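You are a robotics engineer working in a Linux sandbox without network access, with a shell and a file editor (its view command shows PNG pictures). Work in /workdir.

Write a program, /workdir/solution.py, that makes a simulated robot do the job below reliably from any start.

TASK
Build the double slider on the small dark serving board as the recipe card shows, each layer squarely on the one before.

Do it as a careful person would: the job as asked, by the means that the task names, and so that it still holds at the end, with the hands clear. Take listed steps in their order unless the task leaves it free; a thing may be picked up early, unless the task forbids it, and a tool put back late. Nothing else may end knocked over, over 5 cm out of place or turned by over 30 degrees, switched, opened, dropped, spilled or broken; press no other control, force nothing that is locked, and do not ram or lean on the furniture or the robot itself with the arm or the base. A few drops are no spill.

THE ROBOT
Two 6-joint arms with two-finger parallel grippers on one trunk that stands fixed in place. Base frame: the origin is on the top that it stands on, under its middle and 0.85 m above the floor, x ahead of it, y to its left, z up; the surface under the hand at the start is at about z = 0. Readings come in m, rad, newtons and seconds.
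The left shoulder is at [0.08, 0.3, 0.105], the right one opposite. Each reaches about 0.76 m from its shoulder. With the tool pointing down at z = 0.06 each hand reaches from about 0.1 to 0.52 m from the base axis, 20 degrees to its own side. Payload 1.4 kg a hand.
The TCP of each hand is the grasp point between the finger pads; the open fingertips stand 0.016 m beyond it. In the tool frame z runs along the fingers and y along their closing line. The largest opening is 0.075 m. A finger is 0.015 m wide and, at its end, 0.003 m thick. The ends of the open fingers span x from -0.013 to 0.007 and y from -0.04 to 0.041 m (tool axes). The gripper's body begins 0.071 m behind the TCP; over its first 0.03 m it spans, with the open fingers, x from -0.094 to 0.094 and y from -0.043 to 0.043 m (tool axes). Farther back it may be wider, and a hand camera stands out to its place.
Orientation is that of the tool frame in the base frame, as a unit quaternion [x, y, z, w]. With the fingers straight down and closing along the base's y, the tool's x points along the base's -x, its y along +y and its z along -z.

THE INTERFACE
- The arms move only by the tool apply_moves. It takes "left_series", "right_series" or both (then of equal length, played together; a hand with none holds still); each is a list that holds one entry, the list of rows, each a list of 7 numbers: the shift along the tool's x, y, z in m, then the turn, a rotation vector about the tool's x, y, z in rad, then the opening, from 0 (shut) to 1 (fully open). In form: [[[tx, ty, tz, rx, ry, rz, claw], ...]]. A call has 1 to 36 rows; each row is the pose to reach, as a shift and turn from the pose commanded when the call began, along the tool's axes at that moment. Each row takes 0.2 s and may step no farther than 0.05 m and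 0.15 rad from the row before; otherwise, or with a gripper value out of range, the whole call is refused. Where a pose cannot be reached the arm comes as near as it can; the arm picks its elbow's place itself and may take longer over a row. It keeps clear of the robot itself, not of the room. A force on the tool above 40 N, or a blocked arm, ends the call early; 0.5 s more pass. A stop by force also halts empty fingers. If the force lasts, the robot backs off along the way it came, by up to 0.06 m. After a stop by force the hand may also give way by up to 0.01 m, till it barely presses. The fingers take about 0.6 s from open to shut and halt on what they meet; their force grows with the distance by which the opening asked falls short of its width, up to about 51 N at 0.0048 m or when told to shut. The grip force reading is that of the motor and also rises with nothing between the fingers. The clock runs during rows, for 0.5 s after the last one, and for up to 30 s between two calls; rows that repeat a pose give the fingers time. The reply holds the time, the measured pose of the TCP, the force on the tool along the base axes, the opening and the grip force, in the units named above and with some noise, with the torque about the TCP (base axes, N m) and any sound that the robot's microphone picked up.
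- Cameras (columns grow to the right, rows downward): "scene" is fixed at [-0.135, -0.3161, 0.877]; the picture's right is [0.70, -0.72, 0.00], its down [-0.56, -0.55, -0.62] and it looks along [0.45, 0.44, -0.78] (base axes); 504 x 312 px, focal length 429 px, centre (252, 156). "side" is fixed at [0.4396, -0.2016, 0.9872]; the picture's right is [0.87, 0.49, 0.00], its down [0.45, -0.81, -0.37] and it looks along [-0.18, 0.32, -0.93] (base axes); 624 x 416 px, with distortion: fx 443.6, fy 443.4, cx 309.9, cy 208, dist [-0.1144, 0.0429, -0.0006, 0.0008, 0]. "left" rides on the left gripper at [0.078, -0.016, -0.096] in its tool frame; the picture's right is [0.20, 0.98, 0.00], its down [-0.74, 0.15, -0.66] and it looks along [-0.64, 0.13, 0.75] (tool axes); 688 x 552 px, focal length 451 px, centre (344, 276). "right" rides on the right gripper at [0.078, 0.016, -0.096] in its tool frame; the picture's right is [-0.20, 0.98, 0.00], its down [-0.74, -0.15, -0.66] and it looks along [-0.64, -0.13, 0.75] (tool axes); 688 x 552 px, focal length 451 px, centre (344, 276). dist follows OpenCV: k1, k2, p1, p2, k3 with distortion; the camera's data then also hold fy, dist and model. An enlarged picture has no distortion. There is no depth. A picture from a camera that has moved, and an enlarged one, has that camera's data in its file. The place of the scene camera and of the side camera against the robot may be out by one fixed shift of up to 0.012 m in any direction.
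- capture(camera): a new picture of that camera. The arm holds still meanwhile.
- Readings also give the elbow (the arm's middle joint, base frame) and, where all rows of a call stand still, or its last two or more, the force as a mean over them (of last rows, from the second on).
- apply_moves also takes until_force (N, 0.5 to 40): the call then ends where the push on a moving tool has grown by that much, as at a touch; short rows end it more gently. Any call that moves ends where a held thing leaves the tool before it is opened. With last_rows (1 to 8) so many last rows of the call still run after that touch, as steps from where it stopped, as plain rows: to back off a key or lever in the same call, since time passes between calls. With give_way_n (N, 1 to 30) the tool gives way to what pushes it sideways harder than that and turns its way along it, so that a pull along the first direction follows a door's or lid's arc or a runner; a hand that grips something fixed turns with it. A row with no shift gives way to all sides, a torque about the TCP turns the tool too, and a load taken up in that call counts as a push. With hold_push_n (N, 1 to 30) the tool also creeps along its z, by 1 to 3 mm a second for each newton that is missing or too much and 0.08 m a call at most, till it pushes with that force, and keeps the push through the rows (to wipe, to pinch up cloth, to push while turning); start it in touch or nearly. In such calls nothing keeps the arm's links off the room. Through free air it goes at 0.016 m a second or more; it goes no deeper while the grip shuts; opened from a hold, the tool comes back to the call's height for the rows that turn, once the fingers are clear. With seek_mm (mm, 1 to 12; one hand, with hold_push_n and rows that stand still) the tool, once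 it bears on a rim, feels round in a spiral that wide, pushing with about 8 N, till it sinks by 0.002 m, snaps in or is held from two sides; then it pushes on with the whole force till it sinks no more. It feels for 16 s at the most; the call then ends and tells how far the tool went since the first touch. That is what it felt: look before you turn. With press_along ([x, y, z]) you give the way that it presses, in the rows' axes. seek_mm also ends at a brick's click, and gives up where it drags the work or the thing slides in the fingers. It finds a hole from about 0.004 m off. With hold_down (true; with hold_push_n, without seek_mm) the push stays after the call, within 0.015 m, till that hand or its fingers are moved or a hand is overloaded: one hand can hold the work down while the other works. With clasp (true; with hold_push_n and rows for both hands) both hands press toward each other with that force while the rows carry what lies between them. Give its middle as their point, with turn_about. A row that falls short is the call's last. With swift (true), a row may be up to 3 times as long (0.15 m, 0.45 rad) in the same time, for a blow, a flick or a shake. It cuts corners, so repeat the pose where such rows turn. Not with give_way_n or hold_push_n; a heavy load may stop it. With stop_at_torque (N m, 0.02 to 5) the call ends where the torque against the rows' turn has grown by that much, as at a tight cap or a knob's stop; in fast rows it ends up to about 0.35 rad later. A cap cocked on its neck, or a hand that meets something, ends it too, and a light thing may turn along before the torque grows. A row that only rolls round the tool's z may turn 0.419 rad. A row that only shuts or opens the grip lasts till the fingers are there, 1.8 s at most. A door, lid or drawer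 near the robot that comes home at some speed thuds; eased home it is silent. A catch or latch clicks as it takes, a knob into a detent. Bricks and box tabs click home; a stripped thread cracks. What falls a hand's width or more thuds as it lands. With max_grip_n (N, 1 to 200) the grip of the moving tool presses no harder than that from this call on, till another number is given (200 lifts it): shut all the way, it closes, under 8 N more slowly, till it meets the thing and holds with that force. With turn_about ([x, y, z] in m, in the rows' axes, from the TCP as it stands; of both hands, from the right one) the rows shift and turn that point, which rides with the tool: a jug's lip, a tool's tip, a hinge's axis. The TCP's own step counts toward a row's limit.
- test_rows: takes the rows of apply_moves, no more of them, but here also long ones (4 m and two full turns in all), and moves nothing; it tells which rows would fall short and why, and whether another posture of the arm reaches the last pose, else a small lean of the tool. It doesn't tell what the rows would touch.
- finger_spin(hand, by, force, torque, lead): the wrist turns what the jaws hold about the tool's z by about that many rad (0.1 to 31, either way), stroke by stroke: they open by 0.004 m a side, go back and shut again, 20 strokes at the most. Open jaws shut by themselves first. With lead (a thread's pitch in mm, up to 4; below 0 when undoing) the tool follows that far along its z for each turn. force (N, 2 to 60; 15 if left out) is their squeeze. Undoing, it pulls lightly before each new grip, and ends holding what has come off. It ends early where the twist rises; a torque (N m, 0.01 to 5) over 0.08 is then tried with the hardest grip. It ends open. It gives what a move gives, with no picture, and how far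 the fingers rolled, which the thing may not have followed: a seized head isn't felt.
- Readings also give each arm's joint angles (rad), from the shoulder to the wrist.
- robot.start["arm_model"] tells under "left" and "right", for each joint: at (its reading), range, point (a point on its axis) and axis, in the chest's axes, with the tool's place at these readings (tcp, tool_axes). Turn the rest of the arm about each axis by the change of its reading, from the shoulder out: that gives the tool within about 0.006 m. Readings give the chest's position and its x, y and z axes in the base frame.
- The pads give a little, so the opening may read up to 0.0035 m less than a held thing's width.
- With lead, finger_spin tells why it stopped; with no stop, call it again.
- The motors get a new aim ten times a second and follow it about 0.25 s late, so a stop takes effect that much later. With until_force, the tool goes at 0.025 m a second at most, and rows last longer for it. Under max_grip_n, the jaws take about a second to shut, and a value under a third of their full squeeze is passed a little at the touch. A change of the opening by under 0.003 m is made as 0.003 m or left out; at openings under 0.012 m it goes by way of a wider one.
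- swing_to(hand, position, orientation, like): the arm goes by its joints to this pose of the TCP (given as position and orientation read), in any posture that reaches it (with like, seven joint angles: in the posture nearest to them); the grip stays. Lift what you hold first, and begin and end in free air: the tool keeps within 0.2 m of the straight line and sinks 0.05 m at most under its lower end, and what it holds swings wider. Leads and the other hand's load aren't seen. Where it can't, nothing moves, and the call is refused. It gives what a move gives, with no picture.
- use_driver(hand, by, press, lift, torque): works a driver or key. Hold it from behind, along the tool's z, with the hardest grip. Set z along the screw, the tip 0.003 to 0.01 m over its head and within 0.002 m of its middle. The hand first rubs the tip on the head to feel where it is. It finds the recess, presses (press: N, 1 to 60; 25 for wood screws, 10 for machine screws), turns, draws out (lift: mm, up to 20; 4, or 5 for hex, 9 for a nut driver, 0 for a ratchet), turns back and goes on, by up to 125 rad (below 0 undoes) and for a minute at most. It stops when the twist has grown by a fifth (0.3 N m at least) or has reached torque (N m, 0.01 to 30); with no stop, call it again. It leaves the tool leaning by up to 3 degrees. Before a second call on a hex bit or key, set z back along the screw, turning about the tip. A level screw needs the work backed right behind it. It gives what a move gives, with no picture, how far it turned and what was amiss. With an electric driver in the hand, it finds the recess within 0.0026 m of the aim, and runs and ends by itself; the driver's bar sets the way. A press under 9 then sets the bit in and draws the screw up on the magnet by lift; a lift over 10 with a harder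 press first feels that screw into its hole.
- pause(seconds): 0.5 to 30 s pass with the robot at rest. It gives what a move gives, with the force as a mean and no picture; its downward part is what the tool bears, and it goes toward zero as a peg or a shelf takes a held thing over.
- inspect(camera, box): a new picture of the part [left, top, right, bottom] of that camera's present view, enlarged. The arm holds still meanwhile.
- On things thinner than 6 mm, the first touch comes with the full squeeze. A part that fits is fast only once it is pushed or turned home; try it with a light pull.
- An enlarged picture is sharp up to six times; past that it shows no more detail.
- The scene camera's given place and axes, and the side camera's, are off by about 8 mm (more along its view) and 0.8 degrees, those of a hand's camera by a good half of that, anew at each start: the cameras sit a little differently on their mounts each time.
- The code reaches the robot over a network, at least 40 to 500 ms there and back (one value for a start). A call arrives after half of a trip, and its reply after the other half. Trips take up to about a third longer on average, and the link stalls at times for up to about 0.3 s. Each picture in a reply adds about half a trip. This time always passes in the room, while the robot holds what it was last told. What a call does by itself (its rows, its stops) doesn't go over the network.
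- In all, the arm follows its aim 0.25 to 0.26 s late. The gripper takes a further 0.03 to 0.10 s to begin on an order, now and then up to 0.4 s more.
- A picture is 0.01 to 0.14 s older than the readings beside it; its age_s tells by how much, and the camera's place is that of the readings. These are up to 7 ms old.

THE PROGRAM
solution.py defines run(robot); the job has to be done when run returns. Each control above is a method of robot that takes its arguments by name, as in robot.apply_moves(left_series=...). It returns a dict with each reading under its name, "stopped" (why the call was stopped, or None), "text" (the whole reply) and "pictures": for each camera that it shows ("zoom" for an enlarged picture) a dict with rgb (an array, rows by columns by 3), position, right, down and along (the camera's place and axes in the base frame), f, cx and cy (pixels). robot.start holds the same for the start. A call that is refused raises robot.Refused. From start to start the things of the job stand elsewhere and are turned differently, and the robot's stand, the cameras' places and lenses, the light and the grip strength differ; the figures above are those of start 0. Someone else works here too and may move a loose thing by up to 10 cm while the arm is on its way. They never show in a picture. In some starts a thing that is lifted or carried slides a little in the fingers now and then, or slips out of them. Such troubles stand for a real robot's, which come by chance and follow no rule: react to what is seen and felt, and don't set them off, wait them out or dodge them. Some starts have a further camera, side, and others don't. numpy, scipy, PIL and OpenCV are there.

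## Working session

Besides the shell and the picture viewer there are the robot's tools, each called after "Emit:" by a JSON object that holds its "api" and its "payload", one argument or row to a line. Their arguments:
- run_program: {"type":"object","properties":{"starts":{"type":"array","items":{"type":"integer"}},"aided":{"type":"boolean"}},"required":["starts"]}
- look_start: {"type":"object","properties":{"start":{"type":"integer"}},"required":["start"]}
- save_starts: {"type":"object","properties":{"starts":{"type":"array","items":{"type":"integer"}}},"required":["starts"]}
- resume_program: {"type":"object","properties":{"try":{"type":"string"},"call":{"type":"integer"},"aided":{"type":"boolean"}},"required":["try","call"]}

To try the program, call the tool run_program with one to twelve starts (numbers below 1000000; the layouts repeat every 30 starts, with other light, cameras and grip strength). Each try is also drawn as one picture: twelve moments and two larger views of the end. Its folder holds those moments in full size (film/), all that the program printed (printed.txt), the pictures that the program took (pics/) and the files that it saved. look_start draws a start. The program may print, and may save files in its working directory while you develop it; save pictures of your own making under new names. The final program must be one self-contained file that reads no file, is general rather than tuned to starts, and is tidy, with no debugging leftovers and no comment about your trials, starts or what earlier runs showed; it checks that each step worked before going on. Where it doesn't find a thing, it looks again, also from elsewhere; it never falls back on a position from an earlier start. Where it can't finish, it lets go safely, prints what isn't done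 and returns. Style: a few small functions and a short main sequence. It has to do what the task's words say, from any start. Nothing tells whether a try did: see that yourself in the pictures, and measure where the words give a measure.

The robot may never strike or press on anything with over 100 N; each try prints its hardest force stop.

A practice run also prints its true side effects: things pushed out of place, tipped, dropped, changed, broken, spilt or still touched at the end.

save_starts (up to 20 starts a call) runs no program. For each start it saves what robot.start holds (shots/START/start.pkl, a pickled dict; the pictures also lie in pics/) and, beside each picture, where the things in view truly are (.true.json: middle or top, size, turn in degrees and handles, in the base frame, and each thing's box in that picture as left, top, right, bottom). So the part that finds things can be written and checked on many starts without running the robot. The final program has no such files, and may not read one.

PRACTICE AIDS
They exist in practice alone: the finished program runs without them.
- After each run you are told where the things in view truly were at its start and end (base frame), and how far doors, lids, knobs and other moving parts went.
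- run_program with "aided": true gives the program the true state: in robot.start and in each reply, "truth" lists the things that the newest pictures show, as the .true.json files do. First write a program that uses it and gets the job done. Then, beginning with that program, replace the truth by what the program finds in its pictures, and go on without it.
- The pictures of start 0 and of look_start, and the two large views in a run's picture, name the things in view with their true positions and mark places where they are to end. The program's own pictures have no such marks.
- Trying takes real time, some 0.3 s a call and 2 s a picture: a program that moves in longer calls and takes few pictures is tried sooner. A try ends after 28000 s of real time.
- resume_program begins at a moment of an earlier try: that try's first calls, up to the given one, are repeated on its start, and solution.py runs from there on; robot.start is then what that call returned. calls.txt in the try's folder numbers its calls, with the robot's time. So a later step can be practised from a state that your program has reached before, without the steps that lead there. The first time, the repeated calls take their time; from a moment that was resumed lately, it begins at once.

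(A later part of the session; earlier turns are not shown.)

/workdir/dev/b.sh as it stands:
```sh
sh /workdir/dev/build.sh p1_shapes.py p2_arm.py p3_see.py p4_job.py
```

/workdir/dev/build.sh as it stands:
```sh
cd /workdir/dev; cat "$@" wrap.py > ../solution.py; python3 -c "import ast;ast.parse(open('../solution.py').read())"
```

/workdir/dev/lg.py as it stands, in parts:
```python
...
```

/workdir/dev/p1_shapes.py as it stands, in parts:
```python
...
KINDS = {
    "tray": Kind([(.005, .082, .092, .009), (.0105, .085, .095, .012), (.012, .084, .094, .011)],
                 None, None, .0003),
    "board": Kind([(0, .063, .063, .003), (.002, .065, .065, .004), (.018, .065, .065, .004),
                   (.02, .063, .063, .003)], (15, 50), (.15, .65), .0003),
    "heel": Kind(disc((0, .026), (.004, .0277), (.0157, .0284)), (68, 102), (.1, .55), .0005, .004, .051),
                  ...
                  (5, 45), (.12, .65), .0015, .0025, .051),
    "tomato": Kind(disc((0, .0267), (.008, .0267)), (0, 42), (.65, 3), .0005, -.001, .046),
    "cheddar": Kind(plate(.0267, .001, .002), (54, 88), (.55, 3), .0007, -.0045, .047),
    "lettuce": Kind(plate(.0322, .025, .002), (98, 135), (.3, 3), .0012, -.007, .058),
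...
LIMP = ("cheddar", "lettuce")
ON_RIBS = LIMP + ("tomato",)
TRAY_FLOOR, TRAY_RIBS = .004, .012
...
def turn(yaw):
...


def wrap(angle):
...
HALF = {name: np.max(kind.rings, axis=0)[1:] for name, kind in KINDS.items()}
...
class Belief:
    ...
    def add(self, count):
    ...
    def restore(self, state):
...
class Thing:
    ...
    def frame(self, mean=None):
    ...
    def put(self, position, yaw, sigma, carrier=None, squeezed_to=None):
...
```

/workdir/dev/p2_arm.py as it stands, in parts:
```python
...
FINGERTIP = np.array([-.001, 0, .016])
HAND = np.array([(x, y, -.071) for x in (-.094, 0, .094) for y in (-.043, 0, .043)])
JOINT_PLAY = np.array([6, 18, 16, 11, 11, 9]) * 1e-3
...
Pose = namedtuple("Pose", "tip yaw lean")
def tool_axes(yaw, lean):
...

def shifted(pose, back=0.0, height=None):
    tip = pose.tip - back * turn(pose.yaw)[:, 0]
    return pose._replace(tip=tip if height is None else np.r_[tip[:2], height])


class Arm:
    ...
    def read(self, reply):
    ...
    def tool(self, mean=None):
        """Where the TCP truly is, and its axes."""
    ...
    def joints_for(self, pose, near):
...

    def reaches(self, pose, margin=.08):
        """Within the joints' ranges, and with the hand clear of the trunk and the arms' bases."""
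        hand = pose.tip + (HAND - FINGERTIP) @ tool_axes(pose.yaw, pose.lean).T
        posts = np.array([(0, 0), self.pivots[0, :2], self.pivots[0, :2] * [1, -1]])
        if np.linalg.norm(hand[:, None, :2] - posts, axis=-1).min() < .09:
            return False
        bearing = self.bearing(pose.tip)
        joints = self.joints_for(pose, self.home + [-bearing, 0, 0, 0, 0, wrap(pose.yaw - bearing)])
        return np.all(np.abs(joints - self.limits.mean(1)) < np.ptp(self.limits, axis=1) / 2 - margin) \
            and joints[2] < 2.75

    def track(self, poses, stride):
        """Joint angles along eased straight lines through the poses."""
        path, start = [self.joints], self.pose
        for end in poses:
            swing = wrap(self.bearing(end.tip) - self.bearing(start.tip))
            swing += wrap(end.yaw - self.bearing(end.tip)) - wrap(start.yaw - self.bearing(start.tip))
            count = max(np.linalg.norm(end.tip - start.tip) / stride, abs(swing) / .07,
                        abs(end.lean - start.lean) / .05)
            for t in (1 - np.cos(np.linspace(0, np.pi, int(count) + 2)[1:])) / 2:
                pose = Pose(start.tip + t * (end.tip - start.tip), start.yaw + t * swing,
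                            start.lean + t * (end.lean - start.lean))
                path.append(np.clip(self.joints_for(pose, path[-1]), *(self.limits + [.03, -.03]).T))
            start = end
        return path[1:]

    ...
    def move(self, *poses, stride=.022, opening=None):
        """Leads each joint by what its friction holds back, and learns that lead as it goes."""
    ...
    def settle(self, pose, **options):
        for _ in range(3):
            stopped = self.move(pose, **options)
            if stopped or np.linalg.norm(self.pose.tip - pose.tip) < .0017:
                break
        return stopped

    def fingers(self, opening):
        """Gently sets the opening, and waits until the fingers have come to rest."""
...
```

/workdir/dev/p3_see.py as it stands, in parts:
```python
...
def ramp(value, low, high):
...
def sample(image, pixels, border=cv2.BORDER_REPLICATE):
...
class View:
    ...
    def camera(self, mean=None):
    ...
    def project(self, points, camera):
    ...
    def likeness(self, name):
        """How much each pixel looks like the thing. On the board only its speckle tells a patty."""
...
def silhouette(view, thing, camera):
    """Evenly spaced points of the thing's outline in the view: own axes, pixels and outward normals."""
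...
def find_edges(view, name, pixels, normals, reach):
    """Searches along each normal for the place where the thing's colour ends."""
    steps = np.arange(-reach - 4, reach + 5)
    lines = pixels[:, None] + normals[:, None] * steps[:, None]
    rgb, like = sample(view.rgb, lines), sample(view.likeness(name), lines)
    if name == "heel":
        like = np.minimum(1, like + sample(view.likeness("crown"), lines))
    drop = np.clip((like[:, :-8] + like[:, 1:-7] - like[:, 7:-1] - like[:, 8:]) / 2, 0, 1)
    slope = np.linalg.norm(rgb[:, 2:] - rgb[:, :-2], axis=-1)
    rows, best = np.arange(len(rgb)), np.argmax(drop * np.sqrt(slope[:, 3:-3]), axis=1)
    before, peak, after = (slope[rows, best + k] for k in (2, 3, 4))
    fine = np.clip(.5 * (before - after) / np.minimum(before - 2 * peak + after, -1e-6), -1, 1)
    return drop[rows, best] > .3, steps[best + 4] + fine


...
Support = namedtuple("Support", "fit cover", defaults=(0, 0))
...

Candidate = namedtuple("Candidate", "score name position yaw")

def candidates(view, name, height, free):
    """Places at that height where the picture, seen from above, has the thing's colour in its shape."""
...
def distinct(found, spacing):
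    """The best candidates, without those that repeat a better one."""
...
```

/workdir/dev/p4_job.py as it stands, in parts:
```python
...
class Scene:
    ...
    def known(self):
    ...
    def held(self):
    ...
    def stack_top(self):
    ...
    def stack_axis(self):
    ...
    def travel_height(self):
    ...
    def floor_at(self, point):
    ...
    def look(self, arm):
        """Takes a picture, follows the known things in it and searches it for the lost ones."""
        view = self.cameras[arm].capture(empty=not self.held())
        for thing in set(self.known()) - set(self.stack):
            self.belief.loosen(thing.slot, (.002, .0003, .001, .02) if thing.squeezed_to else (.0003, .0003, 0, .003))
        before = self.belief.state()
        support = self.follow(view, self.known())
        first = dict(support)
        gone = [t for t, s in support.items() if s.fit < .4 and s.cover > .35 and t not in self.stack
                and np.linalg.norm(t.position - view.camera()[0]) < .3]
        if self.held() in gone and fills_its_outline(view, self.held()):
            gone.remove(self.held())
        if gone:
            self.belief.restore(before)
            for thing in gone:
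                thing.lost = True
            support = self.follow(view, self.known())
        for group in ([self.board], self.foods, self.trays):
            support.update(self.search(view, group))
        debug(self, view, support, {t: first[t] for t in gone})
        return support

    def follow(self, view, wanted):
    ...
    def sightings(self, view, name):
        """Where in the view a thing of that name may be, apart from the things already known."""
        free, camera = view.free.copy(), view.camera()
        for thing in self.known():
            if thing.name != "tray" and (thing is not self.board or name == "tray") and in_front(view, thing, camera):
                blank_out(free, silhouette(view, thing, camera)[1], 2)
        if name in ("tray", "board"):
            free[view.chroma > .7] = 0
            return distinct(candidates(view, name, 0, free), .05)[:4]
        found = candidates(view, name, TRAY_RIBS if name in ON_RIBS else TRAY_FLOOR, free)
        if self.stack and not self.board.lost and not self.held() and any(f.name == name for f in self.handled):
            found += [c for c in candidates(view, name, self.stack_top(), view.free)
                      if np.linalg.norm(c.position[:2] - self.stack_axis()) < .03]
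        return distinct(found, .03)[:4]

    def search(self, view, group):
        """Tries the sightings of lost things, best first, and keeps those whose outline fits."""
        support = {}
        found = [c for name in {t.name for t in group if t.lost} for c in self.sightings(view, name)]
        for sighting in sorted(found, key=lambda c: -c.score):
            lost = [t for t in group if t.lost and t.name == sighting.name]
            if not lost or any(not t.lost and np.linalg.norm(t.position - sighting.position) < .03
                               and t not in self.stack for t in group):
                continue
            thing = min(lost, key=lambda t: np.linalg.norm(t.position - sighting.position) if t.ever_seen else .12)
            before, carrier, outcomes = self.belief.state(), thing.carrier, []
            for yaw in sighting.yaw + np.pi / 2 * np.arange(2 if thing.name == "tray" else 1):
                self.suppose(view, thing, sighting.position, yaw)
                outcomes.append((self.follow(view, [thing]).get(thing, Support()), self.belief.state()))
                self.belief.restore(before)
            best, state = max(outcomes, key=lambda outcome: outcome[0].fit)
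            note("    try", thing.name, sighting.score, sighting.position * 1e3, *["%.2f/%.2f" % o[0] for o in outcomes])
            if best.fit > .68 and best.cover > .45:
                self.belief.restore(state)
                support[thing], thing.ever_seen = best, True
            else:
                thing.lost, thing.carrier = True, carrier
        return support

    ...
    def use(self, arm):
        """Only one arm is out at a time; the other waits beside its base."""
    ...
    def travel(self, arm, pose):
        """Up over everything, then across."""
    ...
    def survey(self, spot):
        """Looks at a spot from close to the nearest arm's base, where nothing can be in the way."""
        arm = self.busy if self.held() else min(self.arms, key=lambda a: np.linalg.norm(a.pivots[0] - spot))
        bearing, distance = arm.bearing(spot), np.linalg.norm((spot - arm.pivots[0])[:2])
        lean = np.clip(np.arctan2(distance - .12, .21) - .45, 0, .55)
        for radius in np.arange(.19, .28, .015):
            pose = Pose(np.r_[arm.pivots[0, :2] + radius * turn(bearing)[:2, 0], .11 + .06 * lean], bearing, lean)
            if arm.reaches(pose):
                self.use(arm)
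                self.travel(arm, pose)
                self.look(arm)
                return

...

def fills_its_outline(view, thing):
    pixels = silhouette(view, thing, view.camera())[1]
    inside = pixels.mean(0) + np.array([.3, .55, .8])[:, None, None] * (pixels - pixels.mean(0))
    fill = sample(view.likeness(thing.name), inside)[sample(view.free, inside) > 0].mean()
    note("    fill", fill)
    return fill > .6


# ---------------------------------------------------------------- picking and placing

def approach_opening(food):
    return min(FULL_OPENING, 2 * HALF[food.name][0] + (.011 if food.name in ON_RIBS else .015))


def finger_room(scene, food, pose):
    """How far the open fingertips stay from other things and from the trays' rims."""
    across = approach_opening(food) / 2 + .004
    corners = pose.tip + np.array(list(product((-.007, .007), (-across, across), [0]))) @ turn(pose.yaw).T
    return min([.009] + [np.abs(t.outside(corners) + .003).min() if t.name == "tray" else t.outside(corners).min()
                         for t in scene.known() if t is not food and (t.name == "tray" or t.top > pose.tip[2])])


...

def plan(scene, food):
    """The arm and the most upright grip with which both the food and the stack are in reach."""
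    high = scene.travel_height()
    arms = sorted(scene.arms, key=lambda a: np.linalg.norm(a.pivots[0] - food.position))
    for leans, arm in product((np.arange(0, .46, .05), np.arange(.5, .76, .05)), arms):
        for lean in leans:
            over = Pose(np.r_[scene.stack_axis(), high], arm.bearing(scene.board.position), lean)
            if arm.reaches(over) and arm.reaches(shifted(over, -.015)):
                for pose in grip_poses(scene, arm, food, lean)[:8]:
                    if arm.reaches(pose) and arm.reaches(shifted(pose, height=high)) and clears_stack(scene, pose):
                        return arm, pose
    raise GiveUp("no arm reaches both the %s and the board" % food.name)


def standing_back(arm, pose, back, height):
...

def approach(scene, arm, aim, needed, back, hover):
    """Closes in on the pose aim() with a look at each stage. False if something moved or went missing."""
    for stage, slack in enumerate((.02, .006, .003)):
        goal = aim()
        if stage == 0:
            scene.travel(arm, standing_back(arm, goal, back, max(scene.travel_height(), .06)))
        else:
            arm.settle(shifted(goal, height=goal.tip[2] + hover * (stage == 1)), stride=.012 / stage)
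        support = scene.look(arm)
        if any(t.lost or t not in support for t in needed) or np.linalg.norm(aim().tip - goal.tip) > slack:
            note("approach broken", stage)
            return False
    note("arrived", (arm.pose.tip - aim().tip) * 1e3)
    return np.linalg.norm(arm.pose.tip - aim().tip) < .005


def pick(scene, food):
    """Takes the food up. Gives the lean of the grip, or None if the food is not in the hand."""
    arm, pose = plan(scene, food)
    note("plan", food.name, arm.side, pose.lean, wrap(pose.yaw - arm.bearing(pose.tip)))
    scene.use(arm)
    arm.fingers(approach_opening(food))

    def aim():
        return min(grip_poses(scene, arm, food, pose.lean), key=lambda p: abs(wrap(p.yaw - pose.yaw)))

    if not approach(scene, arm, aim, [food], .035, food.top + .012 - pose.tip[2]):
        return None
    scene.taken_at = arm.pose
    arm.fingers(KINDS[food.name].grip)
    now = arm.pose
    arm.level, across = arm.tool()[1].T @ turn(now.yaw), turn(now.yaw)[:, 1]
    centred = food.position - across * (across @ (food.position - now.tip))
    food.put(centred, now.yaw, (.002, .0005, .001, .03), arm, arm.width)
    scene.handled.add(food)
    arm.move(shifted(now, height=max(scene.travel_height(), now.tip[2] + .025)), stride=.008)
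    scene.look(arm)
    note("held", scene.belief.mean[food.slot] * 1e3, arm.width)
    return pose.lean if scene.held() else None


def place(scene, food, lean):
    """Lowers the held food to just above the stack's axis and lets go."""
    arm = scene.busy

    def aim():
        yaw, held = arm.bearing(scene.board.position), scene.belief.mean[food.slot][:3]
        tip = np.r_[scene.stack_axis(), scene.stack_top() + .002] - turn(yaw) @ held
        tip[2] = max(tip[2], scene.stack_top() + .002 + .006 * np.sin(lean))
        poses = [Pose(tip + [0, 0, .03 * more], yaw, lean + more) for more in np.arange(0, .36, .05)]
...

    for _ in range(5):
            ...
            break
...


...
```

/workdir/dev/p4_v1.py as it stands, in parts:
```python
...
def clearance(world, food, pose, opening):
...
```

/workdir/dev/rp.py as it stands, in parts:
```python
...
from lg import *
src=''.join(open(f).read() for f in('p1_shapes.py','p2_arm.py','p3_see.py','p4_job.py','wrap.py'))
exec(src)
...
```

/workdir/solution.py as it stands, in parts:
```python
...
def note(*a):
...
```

```bash
cd /workdir/dev && cp p2_arm.py p2_v2.py && cp p3_see.py p3_v2.py && cp p4_job.py p4_v2.py && python3 - <<'EOF'
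import re
def sub(f, a, b):
    s = open(f).read(); assert s.count(a) == 1, (f, a, s.count(a)); open(f, 'w').write(s.replace(a, b))

# ---- shapes
sub('p1_shapes.py', '(15, 50), (.15, .65), .0003),', '(15, 55), (.15, .65), .0003),')
sub('p1_shapes.py', '.0005, -.001, .046),', '.0005, .002, .046),')
sub('p1_shapes.py', '.0007, -.0045, .047),', '.0007, -.0065, .047),')

# ---- arm
sub('p2_arm.py', "HAND = np.array([(x, y, -.071) for x in (-.094, 0, .094) for y in (-.043, 0, .043)])",
 "HAND = np.array([(.094, 0, -.08)] + [(x, side * y, -.08) for x, y in ((.094, .022), (0, .06), (-.05, .06))\n                                     for side in (1, -1)])")
sub('p2_arm.py', '''def shifted(pose''', '''def hand_outline(pose):
    return pose.tip + (HAND - FINGERTIP) @ tool_axes(pose.yaw, pose.lean).T


def shifted(pose''')
s = open('p2_arm.py').read()
a, b = s.index('    def reaches('), s.index('    def track(')
s = s[:a] + '''    def clearance(self, pose):
        """How far the hand stays from the trunk and from the arms' bases."""
        posts = np.array([(0, 0), self.pivots[0, :2], self.pivots[0, :2] * [1, -1]])
        return np.linalg.norm(hand_outline(pose)[:, None, :2] - posts, axis=-1).min() - .07

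    def reaches(self, pose):
        bearing = self.bearing(pose.tip)
        joints = self.joints_for(pose, self.home + [-bearing, 0, 0, 0, 0, wrap(pose.yaw - bearing)])
        return self.clearance(pose) > 0 \\
            and np.all(np.abs(joints - self.limits.mean(1)) < np.ptp(self.limits, axis=1) / 2 - .08)

''' + s[b:]
s = s.replace("- pose.tip) < .0017:", "- pose.tip) < .0012:")
open('p2_arm.py', 'w').write(s)

# ---- see
sub('p3_see.py', '''        like = np.minimum(1, like + sample(view.likeness("crown"), lines))
''', '''        like = np.minimum(1, like + sample(view.likeness("crown"), lines))
    if name == "board":
        like = like * (.4 + .6 * ramp(sample(view.chroma, lines), .2, .42))
''')
sub('p3_see.py', '''Candidate = namedtuple(''', '''def ribbing(view, tray):
    """Positive where the stripes seen in a tray run along its length, as its ribs do."""
    origin, axes = tray.frame()
    steps = np.arange(-.07, .07, .001)
    plane = np.stack(np.meshgrid(steps, steps, [TRAY_RIBS], indexing="ij"), -1)[:, :, 0]
    pixels = view.project(origin + plane @ axes.T, view.camera())
    bare = cv2.erode(sample(view.free * (view.chroma < .35), pixels, cv2.BORDER_CONSTANT), np.ones((7, 7)))
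    across, along = (np.sum(np.abs(slope) * bare) for slope in np.gradient(sample(view.light, pixels)))
    return (across - along) / (across + along + 1)


def filling(view, thing):
    """The share of the thing's outline that is filled with its colour."""
    pixels = silhouette(view, thing, view.camera())[1]
    inside = pixels.mean(0) + np.array([.3, .55, .8])[:, None, None] * (pixels - pixels.mean(0))
    free = sample(view.free, inside, cv2.BORDER_CONSTANT)
    return (sample(view.likeness(thing.name), inside) * free).sum() / max(free.sum(), 1)


Candidate = namedtuple(''')

# ---- job
f = 'p4_job.py'
sub(f, '''        before = self.belief.state()
        support = self.follow(view, self.known())
        first = dict(support)
''', '''        before, held = self.belief.state(), self.held()
        filled = held and filling(view, held)
        note("    fill", float(filled or 0))
        support = self.follow(view, self.known())
        first = dict(support)
''')
sub(f, '''        if self.held() in gone and fills_its_outline(view, self.held()):
            gone.remove(self.held())
''', '''        if held:
            gone = [t for t in gone if t is not held] + [held] * (filled + support.get(held, Support()).fit < .8)
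''')
s = open(f).read()
a, b = s.index('def fills_its_outline'), s.index('# ---------------------------------------------------------------- picking')
s = s[:a] + s[b:]
open(f, 'w').write(s)
sub(f, '''        if name in ("tray", "board"):
            free[view.chroma > .7] = 0
            return distinct(candidates(view, name, 0, free), .05)[:4]
''', '''        if name in ("tray", "board"):
            free[view.chroma > .7] = 0
            laid_out = [food.position for food in self.foods if not (food.lost or food.carrier)]
            found = [c for c in candidates(view, name, 0, free)
                     if name == "board" or any(np.linalg.norm(c.position - p) < .08 for p in laid_out)]
            return distinct(found, .05)[:4]
''')
sub(f, '''                outcomes.append((self.follow(view, [thing]).get(thing, Support()), self.belief.state()))
                self.belief.restore(before)
            best, state = max(outcomes, key=lambda outcome: outcome[0].fit)
            note("    try", thing.name, sighting.score, sighting.position * 1e3, *["%.2f/%.2f" % o[0] for o in outcomes])
''', '''                fitted = self.follow(view, [thing]).get(thing, Support())
                merit = fitted.fit + (ribbing(view, thing) if thing.name == "tray" else 0)
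                outcomes.append((merit, fitted, self.belief.state()))
                self.belief.restore(before)
            _, best, state = max(outcomes, key=lambda outcome: outcome[0])
            note("    try", thing.name, sighting.score, sighting.position * 1e3, *["%.2f %.2f/%.2f" % (o[0], *o[1]) for o in outcomes])
''')
sub(f, '''        lean = np.clip(np.arctan2(distance - .12, .21) - .45, 0, .55)
        for radius in np.arange(.19, .28, .015):
            pose = Pose(np.r_[arm.pivots[0, :2] + radius * turn(bearing)[:2, 0], .11 + .06 * lean], bearing, lean)
''', '''        lean = np.clip(np.arctan2(distance - .12, .21) - .45, 0, .55)
        aside = np.sign(arm.pivots[0, 1]) * (distance < .2)
        for radius in np.arange(.19, .28, .015):
            place = arm.pivots[0, :2] + radius * turn(bearing + .6 * aside)[:2, 0]
            pose = Pose(np.r_[place, .11 + .06 * lean], bearing - aside, lean)
''')
s = open(f).read()
a, b = s.index('def finger_room'), s.index('def plan(')
s = s[:a] + '''def finger_room(scene, food, tips, yaw):
    """How far the open fingertips stay from the food, from other things and from the trays' rims."""
    half = approach_opening(food) / 2
    corners = tips[:, None] + np.array(list(product((-.007, .007), (-half - .002, half + .002), [0]))) @ turn(yaw).T
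    rooms = [half - HALF[food.name][1] - np.abs((tips - food.position) @ turn(yaw)[:, 1])]
    for thing in scene.known():
        if thing is not food and thing.top > tips[0, 2] - .0015:
            outside = thing.outside(corners)
            rooms.append((np.abs(outside + .0017) - .0017 if thing.name == "tray" else outside).min(1) - .002)
    return np.min(rooms, axis=0)


def clears_stack(scene, pose):
    hand = hand_outline(pose)
    return not np.any((np.linalg.norm(hand[:, :2] - scene.stack_axis(), axis=1) < .06)
                      & (hand[:, 2] < scene.stack_top() + .015))


def grip_poses(scene, arm, food, lean):
    """Ways to take the food, best first. A limp slice is pinched across the ribs that it lies on."""
    position, bearing = food.position, arm.bearing(food.position)
    on_stack = food.carrier is scene.board and position[2] > scene.stack_top() - .005
    floor = scene.stack_top() if on_stack else scene.floor_at(position)
    height = max(position[2] + KINDS[food.name].tips, floor + (-.001 if food.name in LIMP else .0015))
    tray = next((t for t in scene.trays if not t.lost and t.outside(position) < 0), None)
    yaws = bearing + np.radians(np.arange(-96, 97, 6))
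    if food.name in LIMP:
        yaws = tray.yaw + np.array([1, -1]) * np.pi / 2 if tray else food.yaw + np.arange(4) * np.pi / 2
    if food.name == "cheddar":
        yaws = yaws + wrap(4 * (food.yaw - yaws)) / 4
    ranked = []
    for yaw in yaws:
        tips = np.r_[position[:2], height + .006 * np.sin(lean)] + np.outer(SIDESTEPS, turn(yaw)[:, 1])
        room = finger_room(scene, food, tips, yaw) - .1 * np.abs(SIDESTEPS)
        pose = Pose(tips[room.argmax()], yaw, lean)
        cost = abs(wrap(yaw - bearing)) - 200 * room.max() - 100 * min(arm.clearance(pose), .015)
        if tray and food.name in ON_RIBS:
            cost += 2 * abs(np.cos(yaw - tray.yaw))
        ranked.append((cost, pose))
    return [pose for _, pose in sorted(ranked, key=lambda entry: entry[0])]


''' + s[b:]
s = s.replace('''def approach_opening(food):''', '''SIDESTEPS = np.linspace(-.004, .004, 33)


def approach_opening(food):''')
a, b = s.index('def approach(scene'), s.index('def place(')
s = s[:a] + '''def approach(scene, arm, aim, needed, back, hover):
    """Closes in on the pose aim(), with a look after each move. False if something moved or is in the way."""
    def unchanged(goal, slack):
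        support = scene.look(arm)
        return all(t in support and not t.lost for t in needed) and np.linalg.norm(aim().tip - goal.tip) < slack

    goal = aim()
    scene.travel(arm, standing_back(arm, goal, back, max(scene.travel_height(), .06)))
    if not unchanged(goal, .02):
        note("approach broken at a distance")
        return False
    for rise, stride, tries, tolerance in ((hover, .012, 4, .0012), (0, .006, 2, .002)):
        for _ in range(tries):
            goal = aim()
            arm.settle(shifted(goal, height=goal.tip[2] + rise), stride=stride)
            if not unchanged(goal, .008):
                note("approach broken", rise)
                return False
            miss = (arm.pose.tip - aim().tip - [0, 0, rise]) @ turn(goal.yaw)
            note("  miss", rise, miss * 1e3)
            if np.all(np.abs(miss) < [.0025, tolerance, .003 if rise else .002]):
                break
    note("arrived", (arm.pose.tip - aim().tip) * 1e3)
    return np.all(np.abs(miss) < [.005, .004, .003])


def pick(scene, food):
    """Takes the food up. Gives the lean of the grip, or None if the food is not in the hand."""
    arm, pose = plan(scene, food)
    note("plan", food.name, arm.side, pose.lean, wrap(pose.yaw - arm.bearing(pose.tip)), arm.clearance(pose))
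    scene.use(arm)
    arm.fingers(approach_opening(food))

    def aim():
        return min(grip_poses(scene, arm, food, pose.lean), key=lambda p: abs(wrap(p.yaw - pose.yaw)))

    if not approach(scene, arm, aim, [food], .035, food.top + .012 - pose.tip[2]):
        return None
    now = scene.taken_at = arm.pose
    arm.fingers(KINDS[food.name].grip)
    if arm.width > KINDS[food.name].grip + (.003 if food.name in LIMP else .008):
        note("too wide", arm.width)
        arm.fingers(approach_opening(food))
        return None
    arm.level, across = arm.tool()[1].T @ turn(now.yaw), turn(now.yaw)[:, 1]
    centred = food.position - across * (across @ (food.position - now.tip))
    food.put(centred, now.yaw, (.002, .0005, .001, .03), arm, arm.width)
    note("taken", scene.belief.mean[food.slot] * 1e3, arm.width)
    scene.handled.add(food)
    above = shifted(now, height=max(scene.travel_height(), now.tip[2] + .025))
    arm.move(above, standing_back(arm, above, .03, above.tip[2]), stride=.008)
    scene.look(arm)
    note("held", scene.belief.mean[food.slot] * 1e3, arm.width)
    return pose.lean if scene.held() else None


''' + s[b:]
open(f, 'w').write(s)
EOF
sh b.sh && python3 -c "import ast;ast.parse(open('/workdir/solution.py').read())" && python3 rp.py 011_start4 40 | cut -c1-200 | head -50
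```

```text
5     fill 0
5     try board 0.35708648 [288. -92.   0.] 0.94 0.94/0.52
5     try patty 0.95405513 [ 282. -296.    4.] 1.00 1.00/1.00
5     try crown 0.9115663 [ 374. -224.    4.] 1.00 1.00/1.00
5     try patty 0.73146284 [ 366. -302.    4.] 1.00 1.00/0.69
5     try heel 0.4505983 [ 290. -218.    4.] 0.98 0.98/1.00
5     try tray 0.7247435 [ 330. -258.    0.] 0.86 0.89/0.91 0.35 0.40/0.87
5     try tray 0.5478575 [ 380. -252.    0.] 0.07 0.15/0.30 0.07 0.12/0.32
5     try tray 0.5150921 [ 408. -270.    0.] -0.19 0.33/0.35 0.59 0.28/0.37
5   look r boa 0.94/0.52 pat 1.00/1.00 cro 1.00/1.00 pat 1.00/0.69 hee 0.98/1.00 tra 0.89/0.91
9     fill 0
9     try cheddar 0.93315345 [220. 106.  12.] 1.00 1.00/0.84
9   look r cro 0.95/1.00 boa 0.87/0.99 hee 0.95/0.73 tra 1.00/0.24 che 1.00/0.84
12     fill 0
12     try tray 0.50918984 [ 386. -242.    0.] 0.19 0.14/0.23 0.27 0.19/0.10
12     try tray 0.4527132 [ 274. -248.    0.] 0.47 0.20/0.34 -0.08 0.28/0.16
12   look r cro 1.00/0.53 boa 0.80/0.42 hee 0.96/1.00 pat 1.00/1.00 pat 1.00/0.72 tra 0.88/0.72
15     fill 0
15   look r cro 1.00/0.42 boa 0.62/0.33 hee 0.95/1.00 pat 1.00/0.68 pat 0.98/0.78 tra 0.86/0.36
17     fill 0
17   look r cro 1.00/0.34 boa 0.46/0.18 hee 0.89/1.00 pat 1.00/0.51 pat 0.97/0.44 tra 0.76/0.32
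20     fill 0
20     try heel 0.35437047 [ 306. -206.    4.] 0.32 0.32/0.90
20   look r cro 0.53/0.31 boa 0.85/0.34 pat 1.00/0.65 pat 0.98/0.90 tra 0.73/0.38 GONE-heel 0.04/1.00
22     fill 0
22   look r cro 0.84/0.41 boa 0.98/0.76 tra 1.00/0.17
26     fill 0
26     try heel 0.38771886 [314. -60.   4.] 0.58 0.58/0.71
26   look r boa 1.00/0.64
28     fill 0
28     try heel 0.4348545 [318. -62.   4.] 0.93 0.93/0.66
28   look r boa 1.00/0.63 hee 0.93/0.66
31     fill 0
31   look r hee 0.97/1.00 cro 0.74/0.28 boa 1.00/0.81 tra 1.00/0.12
37     fill 0
37     try tomato 0.94917923 [224. 186.  12.] 0.88 0.88/0.74
37     try lettuce 0.9420607 [312. 180.  12.] 0.96 0.96/1.00
37     try cheddar 0.778704 [308. 104.  12.] 1.00 1.00/0.74
37     try tray 0.5346379 [280. 142.   0.] 1.71 1.00/0.49 -0.04 0.67/0.57
37   look l boa 0.75/0.11 che 1.00/1.00 tom 0.88/0.74 let 0.96/1.00 che 1.00/0.74 tra 1.00/0.49
40     fill 0
40   look l tom 1.00/0.45 che 1.00/0.24 che 1.00/0.65 let 0.89/1.00 tra 1.00/0.28
```

Emit:
{"api": "run_program", "payload": {
  "starts": [4,5,6,7],
  "aided": true
}}

```text
start 4: the program ran to its end; ended at 71 s after 35 calls; force stops 0; side effects: slider heel is still touched; picture: runs/019_start4/film.png
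truly, at the start (base frame, m): slider heel middle [0.287, -0.218, 0.012]; lettuce leaf middle [0.319, 0.177, 0.013], its own corners [[0.296, 0.204, 0.013], [0.293, 0.154, 0.013], [0.34, 0.151, 0.013], [0.344, 0.199, 0.013]], 100% lying open; tomato slice middle [0.229, 0.184, 0.017]; slider patty middle [0.286, -0.298, 0.011]; slider patty middle [0.377, -0.297, 0.01]; cheddar slice middle [0.223, 0.104, 0.013], its own corners [[0.199, 0.132, 0.013], [0.195, 0.079, 0.013], [0.248, 0.075, 0.013], [0.252, 0.128, 0.013]], 100% lying open; cheddar slice middle [0.313, 0.097, 0.013], its own corners [[0.287, 0.124, 0.013], [0.286, 0.071, 0.013], [0.34, 0.07, 0.013], [0.34, 0.124, 0.013]], 100% lying open; slider crown middle [0.377, -0.221, 0.015]; serving board middle [0.303, -0.07, 0.01], turned -90.0 degrees; bun tray middle [0.331, -0.258, 0.006], turned -92.0 degrees; garnish tray middle [0.271, 0.14, 0.006], turned -94.0 degrees; recipe card middle [0.572, -0.108, 0.133], turned -82.0 degrees
truly, at the end (base frame, m): slider heel middle [0.266, -0.233, 0.052]; lettuce leaf middle [0.319, 0.177, 0.013], its own corners [[0.296, 0.204, 0.013], [0.293, 0.154, 0.013], [0.34, 0.151, 0.013], [0.344, 0.199, 0.013]], 100% lying open; tomato slice middle [0.229, 0.184, 0.017]; slider patty middle [0.286, -0.298, 0.011]; slider patty middle [0.377, -0.297, 0.01]; cheddar slice middle [0.223, 0.104, 0.013], its own corners [[0.199, 0.132, 0.013], [0.195, 0.079, 0.013], [0.248, 0.075, 0.013], [0.252, 0.128, 0.013]], 100% lying open; cheddar slice middle [0.313, 0.097, 0.013], its own corners [[0.287, 0.124, 0.013], [0.286, 0.071, 0.013], [0.34, 0.07, 0.013], [0.34, 0.124, 0.013]], 100% lying open; slider crown middle [0.377, -0.221, 0.015]; serving board middle [0.303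, -0.07, 0.01], turned -90.0 degrees; bun tray middle [0.331, -0.258, 0.006], turned -92.0 degrees; garnish tray middle [0.271, 0.14, 0.006], turned -94.0 degrees; recipe card middle [0.572, -0.108, 0.133], turned -82.0 degrees
robot))
         ~~~~^^^^^^^^^^^^
  File "solution.py", line 988, in run
    add_layer(scene, name)
    ~~~~~~~~~^^^^^^^^^^^^^
  File "solution.py", line 969, in add_layer
    lean = pick(scene, food)
  File "solution.py", line 923, in pick
    scene.look(arm)
    ~~~~~~~~~~^^^^^
  File "solution.py", line 665, in look
    gone = [t for t in gone if t is not held] + [held] * (filled + support.get(held, Support()).fit < .8)
                                                ~~~~~~~^~~~~~~~~~~~~~~~~~~~~~~~~~~~~~~~~~~~~~~~~~~~~~~~~~
TypeError: can't multiply sequence by non-int of type 'numpy.bool'

start 5: the program ran to its end; ended at 53 s after 25 calls; force stops 0; side effects: slider heel is still touched; picture: runs/019_start5/film.png
truly, at the start (base frame, m): slider heel middle [0.244, -0.22, 0.012]; lettuce leaf middle [0.307, 0.169, 0.013], its own corners [[0.287, 0.198, 0.013], [0.28, 0.148, 0.013], [0.327, 0.142, 0.013], [0.334, 0.19, 0.013]], 100% lying open; tomato slice middle [0.218, 0.182, 0.017]; slider patty middle [0.254, -0.3, 0.011]; slider patty middle [0.344, -0.286, 0.01]; cheddar slice middle [0.207, 0.103, 0.013], its own corners [[0.185, 0.132, 0.013], [0.177, 0.08, 0.013], [0.23, 0.072, 0.013], [0.237, 0.125, 0.013]], 100% lying open; cheddar slice middle [0.296, 0.09, 0.013], its own corners [[0.272, 0.118, 0.013], [0.268, 0.066, 0.013], [0.321, 0.062, 0.013], [0.325, 0.115, 0.013]], 100% lying open; slider crown middle [0.334, -0.211, 0.015]; serving board middle [0.303, -0.07, 0.01], turned -90.0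 degrees; bun tray middle [0.293, -0.254, 0.006], turned -84.0 degrees; garnish tray middle [0.257, 0.136, 0.006], turned -98.0 degrees; recipe card middle [0.559, -0.052, 0.133], turned -95.0 degrees
truly, at the end (base frame, m): slider heel middle [0.225, -0.243, 0.052]; lettuce leaf middle [0.307, 0.169, 0.013], its own corners [[0.287, 0.198, 0.013], [0.28, 0.148, 0.013], [0.327, 0.142, 0.013], [0.334, 0.19, 0.013]], 100% lying open; tomato slice middle [0.218, 0.182, 0.017]; slider patty middle [0.254, -0.3, 0.011]; slider patty middle [0.344, -0.286, 0.01]; cheddar slice middle [0.207, 0.103, 0.013], its own corners [[0.185, 0.132, 0.013], [0.177, 0.08, 0.013], [0.23, 0.072, 0.013], [0.237, 0.125, 0.013]], 100% lying open; cheddar slice middle [0.296, 0.09, 0.013], its own corners [[0.272, 0.118, 0.013], [0.268, 0.066, 0.013], [0.321, 0.062, 0.013], [0.325, 0.115, 0.013]], 100% lying open; slider crown middle [0.334, -0.211, 0.015]; serving board middle [0.303, -0.07, 0.01], turned -90.0 degrees; bun tray middle [0.293, -0.254, 0.006], turned -84.0 degrees; garnish tray middle [0.257, 0.136, 0.006], turned -98.0 degrees; recipe card middle [0.559, -0.052, 0.133], turned -95.0 degrees
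robot))
         ~~~~^^^^^^^^^^^^
  File "solution.py", line 988, in run
    add_layer(scene, name)
    ~~~~~~~~~^^^^^^^^^^^^^
  File "solution.py", line 969, in add_layer
    lean = pick(scene, food)
  File "solution.py", line 923, in pick
    scene.look(arm)
    ~~~~~~~~~~^^^^^
  File "solution.py", line 665, in look
    gone = [t for t in gone if t is not held] + [held] * (filled + support.get(held, Support()).fit < .8)
                                                ~~~~~~~^~~~~~~~~~~~~~~~~~~~~~~~~~~~~~~~~~~~~~~~~~~~~~~~~~
TypeError: can't multiply sequence by non-int of type 'numpy.bool'

start 6: the program ran to its end; ended at 82 s after 35 calls; force stops 0; side effects: slider heel is still touched; picture: runs/019_start6/film.png
truly, at the start (base frame, m): slider heel middle [0.174, -0.169, 0.012]; lettuce leaf middle [0.255, 0.215, 0.013], its own corners [[0.231, 0.24, 0.013], [0.231, 0.189, 0.013], [0.279, 0.191, 0.013], [0.279, 0.239, 0.013]], 100% lying open; tomato slice middle [0.165, 0.214, 0.017]; slider patty middle [0.183, -0.249, 0.011]; slider patty middle [0.274, -0.235, 0.01]; cheddar slice middle [0.166, 0.134, 0.013], its own corners [[0.139, 0.16, 0.013], [0.14, 0.107, 0.013], [0.193, 0.107, 0.013], [0.192, 0.161, 0.013]], 100% lying open; cheddar slice middle [0.256, 0.135, 0.013], its own corners [[0.228, 0.159, 0.013], [0.232, 0.106, 0.013], [0.285, 0.11, 0.013], [0.281, 0.164, 0.013]], 100% lying open; slider crown middle [0.264, -0.16, 0.015]; serving board middle [0.164, -0.015, 0.01], turned -177.0 degrees; bun tray middle [0.223, -0.203, 0.006], turned -84.0 degrees; garnish tray middle [0.211, 0.174, 0.006], turned -90.0 degrees; recipe card middle [0.548, 0.002, 0.133], turned -72.0 degrees
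truly, at the end (base frame, m): slider heel middle [0.158, -0.177, 0.052]; lettuce leaf middle [0.255, 0.215, 0.013], its own corners [[0.231, 0.24, 0.013], [0.231, 0.189, 0.013], [0.279, 0.191, 0.013], [0.279, 0.239, 0.013]], 100% lying open; tomato slice middle [0.165, 0.214, 0.017]; slider patty middle [0.183, -0.249, 0.011]; slider patty middle [0.274, -0.235, 0.01]; cheddar slice middle [0.166, 0.134, 0.013], its own corners [[0.139, 0.16, 0.013], [0.14, 0.107, 0.013], [0.193, 0.107, 0.013], [0.192, 0.161, 0.013]], 100% lying open; cheddar slice middle [0.256, 0.135, 0.013], its own corners [[0.228, 0.159, 0.013], [0.232, 0.106, 0.013], [0.285, 0.11, 0.013], [0.281, 0.164, 0.013]], 100% lying open; slider crown middle [0.264, -0.16, 0.015]; serving board middle [0.164, -0.015, 0.01], turned -177.0 degrees; bun tray middle [0.223, -0.203, 0.006], turned -84.0 degrees; garnish tray middle [0.211, 0.174, 0.006], turned -90.0 degrees; recipe card middle [0.548, 0.002, 0.133], turned -72.0 degrees
robot))
         ~~~~^^^^^^^^^^^^
  File "solution.py", line 988, in run
    add_layer(scene, name)
    ~~~~~~~~~^^^^^^^^^^^^^
  File "solution.py", line 969, in add_layer
    lean = pick(scene, food)
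  File "solution.py", line 923, in pick
    scene.look(arm)
    ~~~~~~~~~~^^^^^
  File "solution.py", line 665, in look
    gone = [t for t in gone if t is not held] + [held] * (filled + support.get(held, Support()).fit < .8)
                                                ~~~~~~~^~~~~~~~~~~~~~~~~~~~~~~~~~~~~~~~~~~~~~~~~~~~~~~~~~
TypeError: can't multiply sequence by non-int of type 'numpy.bool'

start 7: the program ran to its end; ended at 33 s after 19 calls; force stops 0; side effects: slider heel is still touched; picture: runs/019_start7/film.png
truly, at the start (base frame, m): slider heel middle [0.278, -0.222, 0.012]; lettuce leaf middle [0.317, 0.185, 0.013], its own corners [[0.292, 0.21, 0.013], [0.294, 0.159, 0.013], [0.342, 0.161, 0.013], [0.34, 0.21, 0.013]], 100% lying open; tomato slice middle [0.228, 0.182, 0.017]; slider patty middle [0.277, -0.303, 0.011]; slider patty middle [0.369, -0.301, 0.01]; cheddar slice middle [0.23, 0.102, 0.013], its own corners [[0.202, 0.128, 0.013], [0.204, 0.075, 0.013], [0.257, 0.076, 0.013], [0.256, 0.13, 0.013]], 100% lying open; cheddar slice middle [0.32, 0.105, 0.013], its own corners [[0.291, 0.129, 0.013], [0.296, 0.076, 0.013], [0.349, 0.081, 0.013], [0.344, 0.134, 0.013]], 100% lying open; slider crown middle [0.369, -0.225, 0.015]; serving board middle [0.274, -0.064, 0.01], turned 104.0 degrees; bun tray middle [0.322, -0.263, 0.006], turned -92.0 degrees; garnish tray middle [0.274, 0.144, 0.006], turned -88.0 degrees; recipe card middle [0.653, -0.033, 0.133], turned -90.0 degrees
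truly, at the end (base frame, m): slider heel middle [0.256, -0.241, 0.054]; lettuce leaf middle [0.317, 0.185, 0.013], its own corners [[0.292, 0.21, 0.013], [0.294, 0.159, 0.013], [0.342, 0.161, 0.013], [0.34, 0.21, 0.013]], 100% lying open; tomato slice middle [0.228, 0.182, 0.017]; slider patty middle [0.277, -0.303, 0.011]; slider patty middle [0.369, -0.301, 0.01]; cheddar slice middle [0.23, 0.102, 0.013], its own corners [[0.202, 0.128, 0.013], [0.204, 0.075, 0.013], [0.257, 0.076, 0.013], [0.256, 0.13, 0.013]], 100% lying open; cheddar slice middle [0.32, 0.105, 0.013], its own corners [[0.291, 0.129, 0.013], [0.296, 0.076, 0.013], [0.349, 0.081, 0.013], [0.344, 0.134, 0.013]], 100% lying open; slider crown middle [0.369, -0.225, 0.015]; serving board middle [0.274, -0.064, 0.01], turned 104.0 degrees; bun tray middle [0.322, -0.263, 0.006], turned -92.0 degrees; garnish tray middle [0.274, 0.144, 0.006], turned -88.0 degrees; recipe card middle [0.653, -0.033, 0.133], turned -90.0 degrees
robot))
         ~~~~^^^^^^^^^^^^
  File "solution.py", line 988, in run
    add_layer(scene, name)
    ~~~~~~~~~^^^^^^^^^^^^^
  File "solution.py", line 969, in add_layer
    lean = pick(scene, food)
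  File "solution.py", line 923, in pick
    scene.look(arm)
    ~~~~~~~~~~^^^^^
  File "solution.py", line 665, in look
    gone = [t for t in gone if t is not held] + [held] * (filled + support.get(held, Support()).fit < .8)
                                                ~~~~~~~^~~~~~~~~~~~~~~~~~~~~~~~~~~~~~~~~~~~~~~~~~~~~~~~~~
TypeError: can't multiply sequence by non-int of type 'numpy.bool'
```

```bash
cd /workdir/dev && python3 - <<'EOF'
f='p4_job.py'; s=open(f).read()
s=s.replace('''        if held:
            gone = [t for t in gone if t is not held] + [held] * (filled + support.get(held, Support()).fit < .8)
''','''        if held and filled + support.get(held, Support()).fit < .8:
            gone.append(held)
''').replace("and t not in self.stack\n                and np","and t not in self.stack + [held]\n                and np")
s=s.replace("{t: first[t] for t in gone}","{t: first.get(t, Support()) for t in gone}")
open(f,'w').write(s)
EOF
sh b.sh; for s in 4 6; do grep -v "fill\|try\|File\|^ *[~a-z]" ../runs/019_start$s/notes.txt | cut -c1-150; done; python3 lg.py 019_start6 10:35 | cut -c1-150
```

```text
2 survey heel [ 290. -220.    4.]
5   look r cro 1.00/1.00 pat 1.00/1.00 hee 1.00/1.00 tra 0.68/0.90
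7 survey board [308. -72.   0.]
9   look r cro 0.84/1.00 hee 0.78/1.00 pat 1.00/0.25 tra 0.67/0.44 che 1.00/0.97
12 survey board [308. -72.   0.]
14   look r cro 0.87/1.00 hee 0.79/1.00 pat 1.00/0.16 che 1.00/1.00 tra 0.66/0.40
14 survey board [308.9 325.   64.1]
18   look l let 0.92/0.63
18 survey board [290.4 202.6  64.1]
20   look l che 0.98/0.85 let 0.91/1.00 tom 0.91/1.00 tra 0.97/0.57
20 survey board [215.5 104.2  64.1]
22   look l tom 0.96/1.00 che 1.00/1.00 let 0.82/0.76 tra 0.81/0.86 boa 0.93/0.78 che 1.00/0.63
22 plan heel right 0 0.3151 0.07866
26   look r cro 1.00/0.67 boa 0.93/0.36 hee 0.96/1.00 pat 0.91/1.00 tra 0.75/0.78 pat 1.00/0.50
30   look r cro 0.88/0.51 boa 0.80/0.28 hee 0.92/1.00 pat 0.93/0.80 pat 0.93/0.75 tra 0.78/0.40
30   miss 0.0237 [-2.4  1.1 -0.2]
32   look r cro 1.00/0.37 boa 0.60/0.16 hee 0.81/1.00 pat 0.96/0.38 pat 0.99/0.68 tra 0.60/0.33
32   miss 0 [-1.1  0.5  0.1]
32 arrived [-1.2 -0.3  0.1]
33 taken [ 1.6 -0.7 -3.2 -0. ] 0.0502
35 Traceback (most recent call last):
TypeError: can't multiply sequence by non-int of type 'numpy.bool'

2 survey heel [ 180. -166.    4.]
4 survey heel [ 180. -166.    4.]
4 survey heel [308.8 324.9  64.1]
7   look l let 0.92/0.49
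7 survey heel [290.3 202.5  64.1]
9   look l let 0.86/1.00 che 1.00/0.79
9 survey heel [215.4 104.1  64.1]
11   look l che 1.00/0.98 let 0.82/1.00 boa 0.97/0.53
11 survey heel [126.9  59.   64.1]
13   look l boa 0.96/0.91 che 1.00/0.95 let 1.00/0.10 che 0.98/1.00 cro 0.79/1.00
13 survey heel [477.9 341.8  64.1]
15   look l
15 survey heel [446.8 136.3  64.1]
17   look l che 1.00/0.39 let 1.00/0.26
17 survey heel [321.1 -29.1  64.1]
21   look r cro 0.88/0.83 boa 0.97/0.50 che 1.00/0.71 che 0.92/0.46
21 survey heel [ 172.3 -104.8   64.1]
23   look r cro 0.89/1.00 boa 0.97/0.78 che 0.96/1.00 hee 0.83/1.00 pat 0.97/0.64
23 plan heel right 0 -0.5236 0.01629
26   look r cro 0.98/1.00 boa 1.00/0.14 hee 0.92/1.00 pat 1.00/0.92 tra 0.79/0.84
29   look r cro 0.88/1.00 boa 1.00/0.10 hee 0.92/1.00 pat 1.00/1.00 tra 0.88/0.70
29   miss 0.0237 [-0.5 -0.9  1. ]
32   look r cro 0.90/0.76 hee 0.88/1.00 pat 1.00/0.86 tra 0.64/0.52
32   miss 0 [-1.3 -0.6  0.8]
32 arrived [-1.1 -1.   0.8]
33 taken [ 1.5  0.3 -4.8 -0. ] 0.0501
35 Traceback (most recent call last):
TypeError: can't multiply sequence by non-int of type 'numpy.bool'

10 l 11 17.9 [  15.6 -103.    -1.6   32.1  -77.7  548.6] 75.0 | [178.4 142.7 126.8] 0.075 0.1 [-2.2, 4.0, -3.2]  
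12 l 9 22.7 [  8.7 -82.6  -7.   86.5 -17.4 403.6] 75.0 | [110.1 103.6 129.3] 0.075 0.0 [0.6, 5.7, -3.3]  
14 l 24 30.5 [  186.5   192.2   -58.5  -561.9  -288.3 -1356.8] 75.0 | [253.3 320.7 155.3] 0.075 0.0 [-2.2, -1.4, -4.0]  
16 l 11 35.9 [  13.5 -105.   -16.7  285.9  -33.9  443.4] 75.0 | [242.3 219.4 156.2] 0.075 0.0 [-2.2, 2.1, -4.1]  
18 l 13 40.8 [  56.1  119.8   14.8 -149.5  536.8 -580.8] 75.0 | [265.5 343.6 125. ] 0.075 0.1 [-4.9, -1.4, -4.2]  
19 r 8 43.4 [135.9  -9.1  -0.6  20.8  -0.9  -7. ] 75.0 | [ 265.3 -300.9  127.1] 0.075 0.1 [5.7, 1.1, 2.2]  
20 r 15 47.4 [  67.4  146.6  -23.5 -194.8 -431.7 -802. ] 75.0 | [ 195.1 -157.5  151.3] 0.075 0.0 [3.0, 0.7, 3.5]  
22 r 13 52.6 [  18.9   34.7   13.6  -12.3  470.7 -175.2] 75.0 | [ 159.9 -143.2  126.8] 0.075 0.1 [-2.3, -4.9, -4.2]  
24 r 3 56.2 [0. 0. 0. 0. 0. 0.] 71.8 | [ 160.  -142.9  127.1] 0.072 0.0 [-2.2, -3.7, -2.6]  
25 r 14 59.9 [ 35.8 -17.4  55.5   3.8  -1.3 728.8] 71.8 | [ 156.3 -180.8   76.5] 0.072 0.1 [2.1, 4.4, 3.4]  
27 r 6 64.1 [-18.1   1.   32.4  -9.8  43.7 -12.8] 71.8 | [ 176.  -177.    46.1] 0.072 0.0 [-1.0, 1.8, 3.6]  
28 r 4 65.9 [ -6.1   2.2 -11.8  -1.8 -46.6   5.3] 71.8 | [ 175.9 -176.2   48.6] 0.072 0.1 [-0.1, -0.7, -4.0]  
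30 r 8 70.5 [ 6.9 -1.9 35.2 18.2 37.1  2.5] 71.8 | [ 175.2 -175.8   23.1] 0.072 0.1 [1.3, -0.6, 3.1]  
31 r 4 72.3 [ -2.1   0.3  -4.3 -12.5 -25.9 -14.1] 71.8 | [ 175.7 -175.5   23.8] 0.072 0.3 [4.1, 1.4, 0.2]  
33 r 3 77.5 [0. 0. 0. 0. 0. 0.] 51.0 | [ 175.4 -175.8   23.6] 0.0501 0.2 [3.6, 2.9, 0.7]  
34 r 12 80.8 [ 24.1  -1.1 -42.1  -8.1  23.2  12.4] 51.0 | [ 158.7 -181.1   65.5] 0.0501 0.6 [3.9, 2.0, 1.4]  
```

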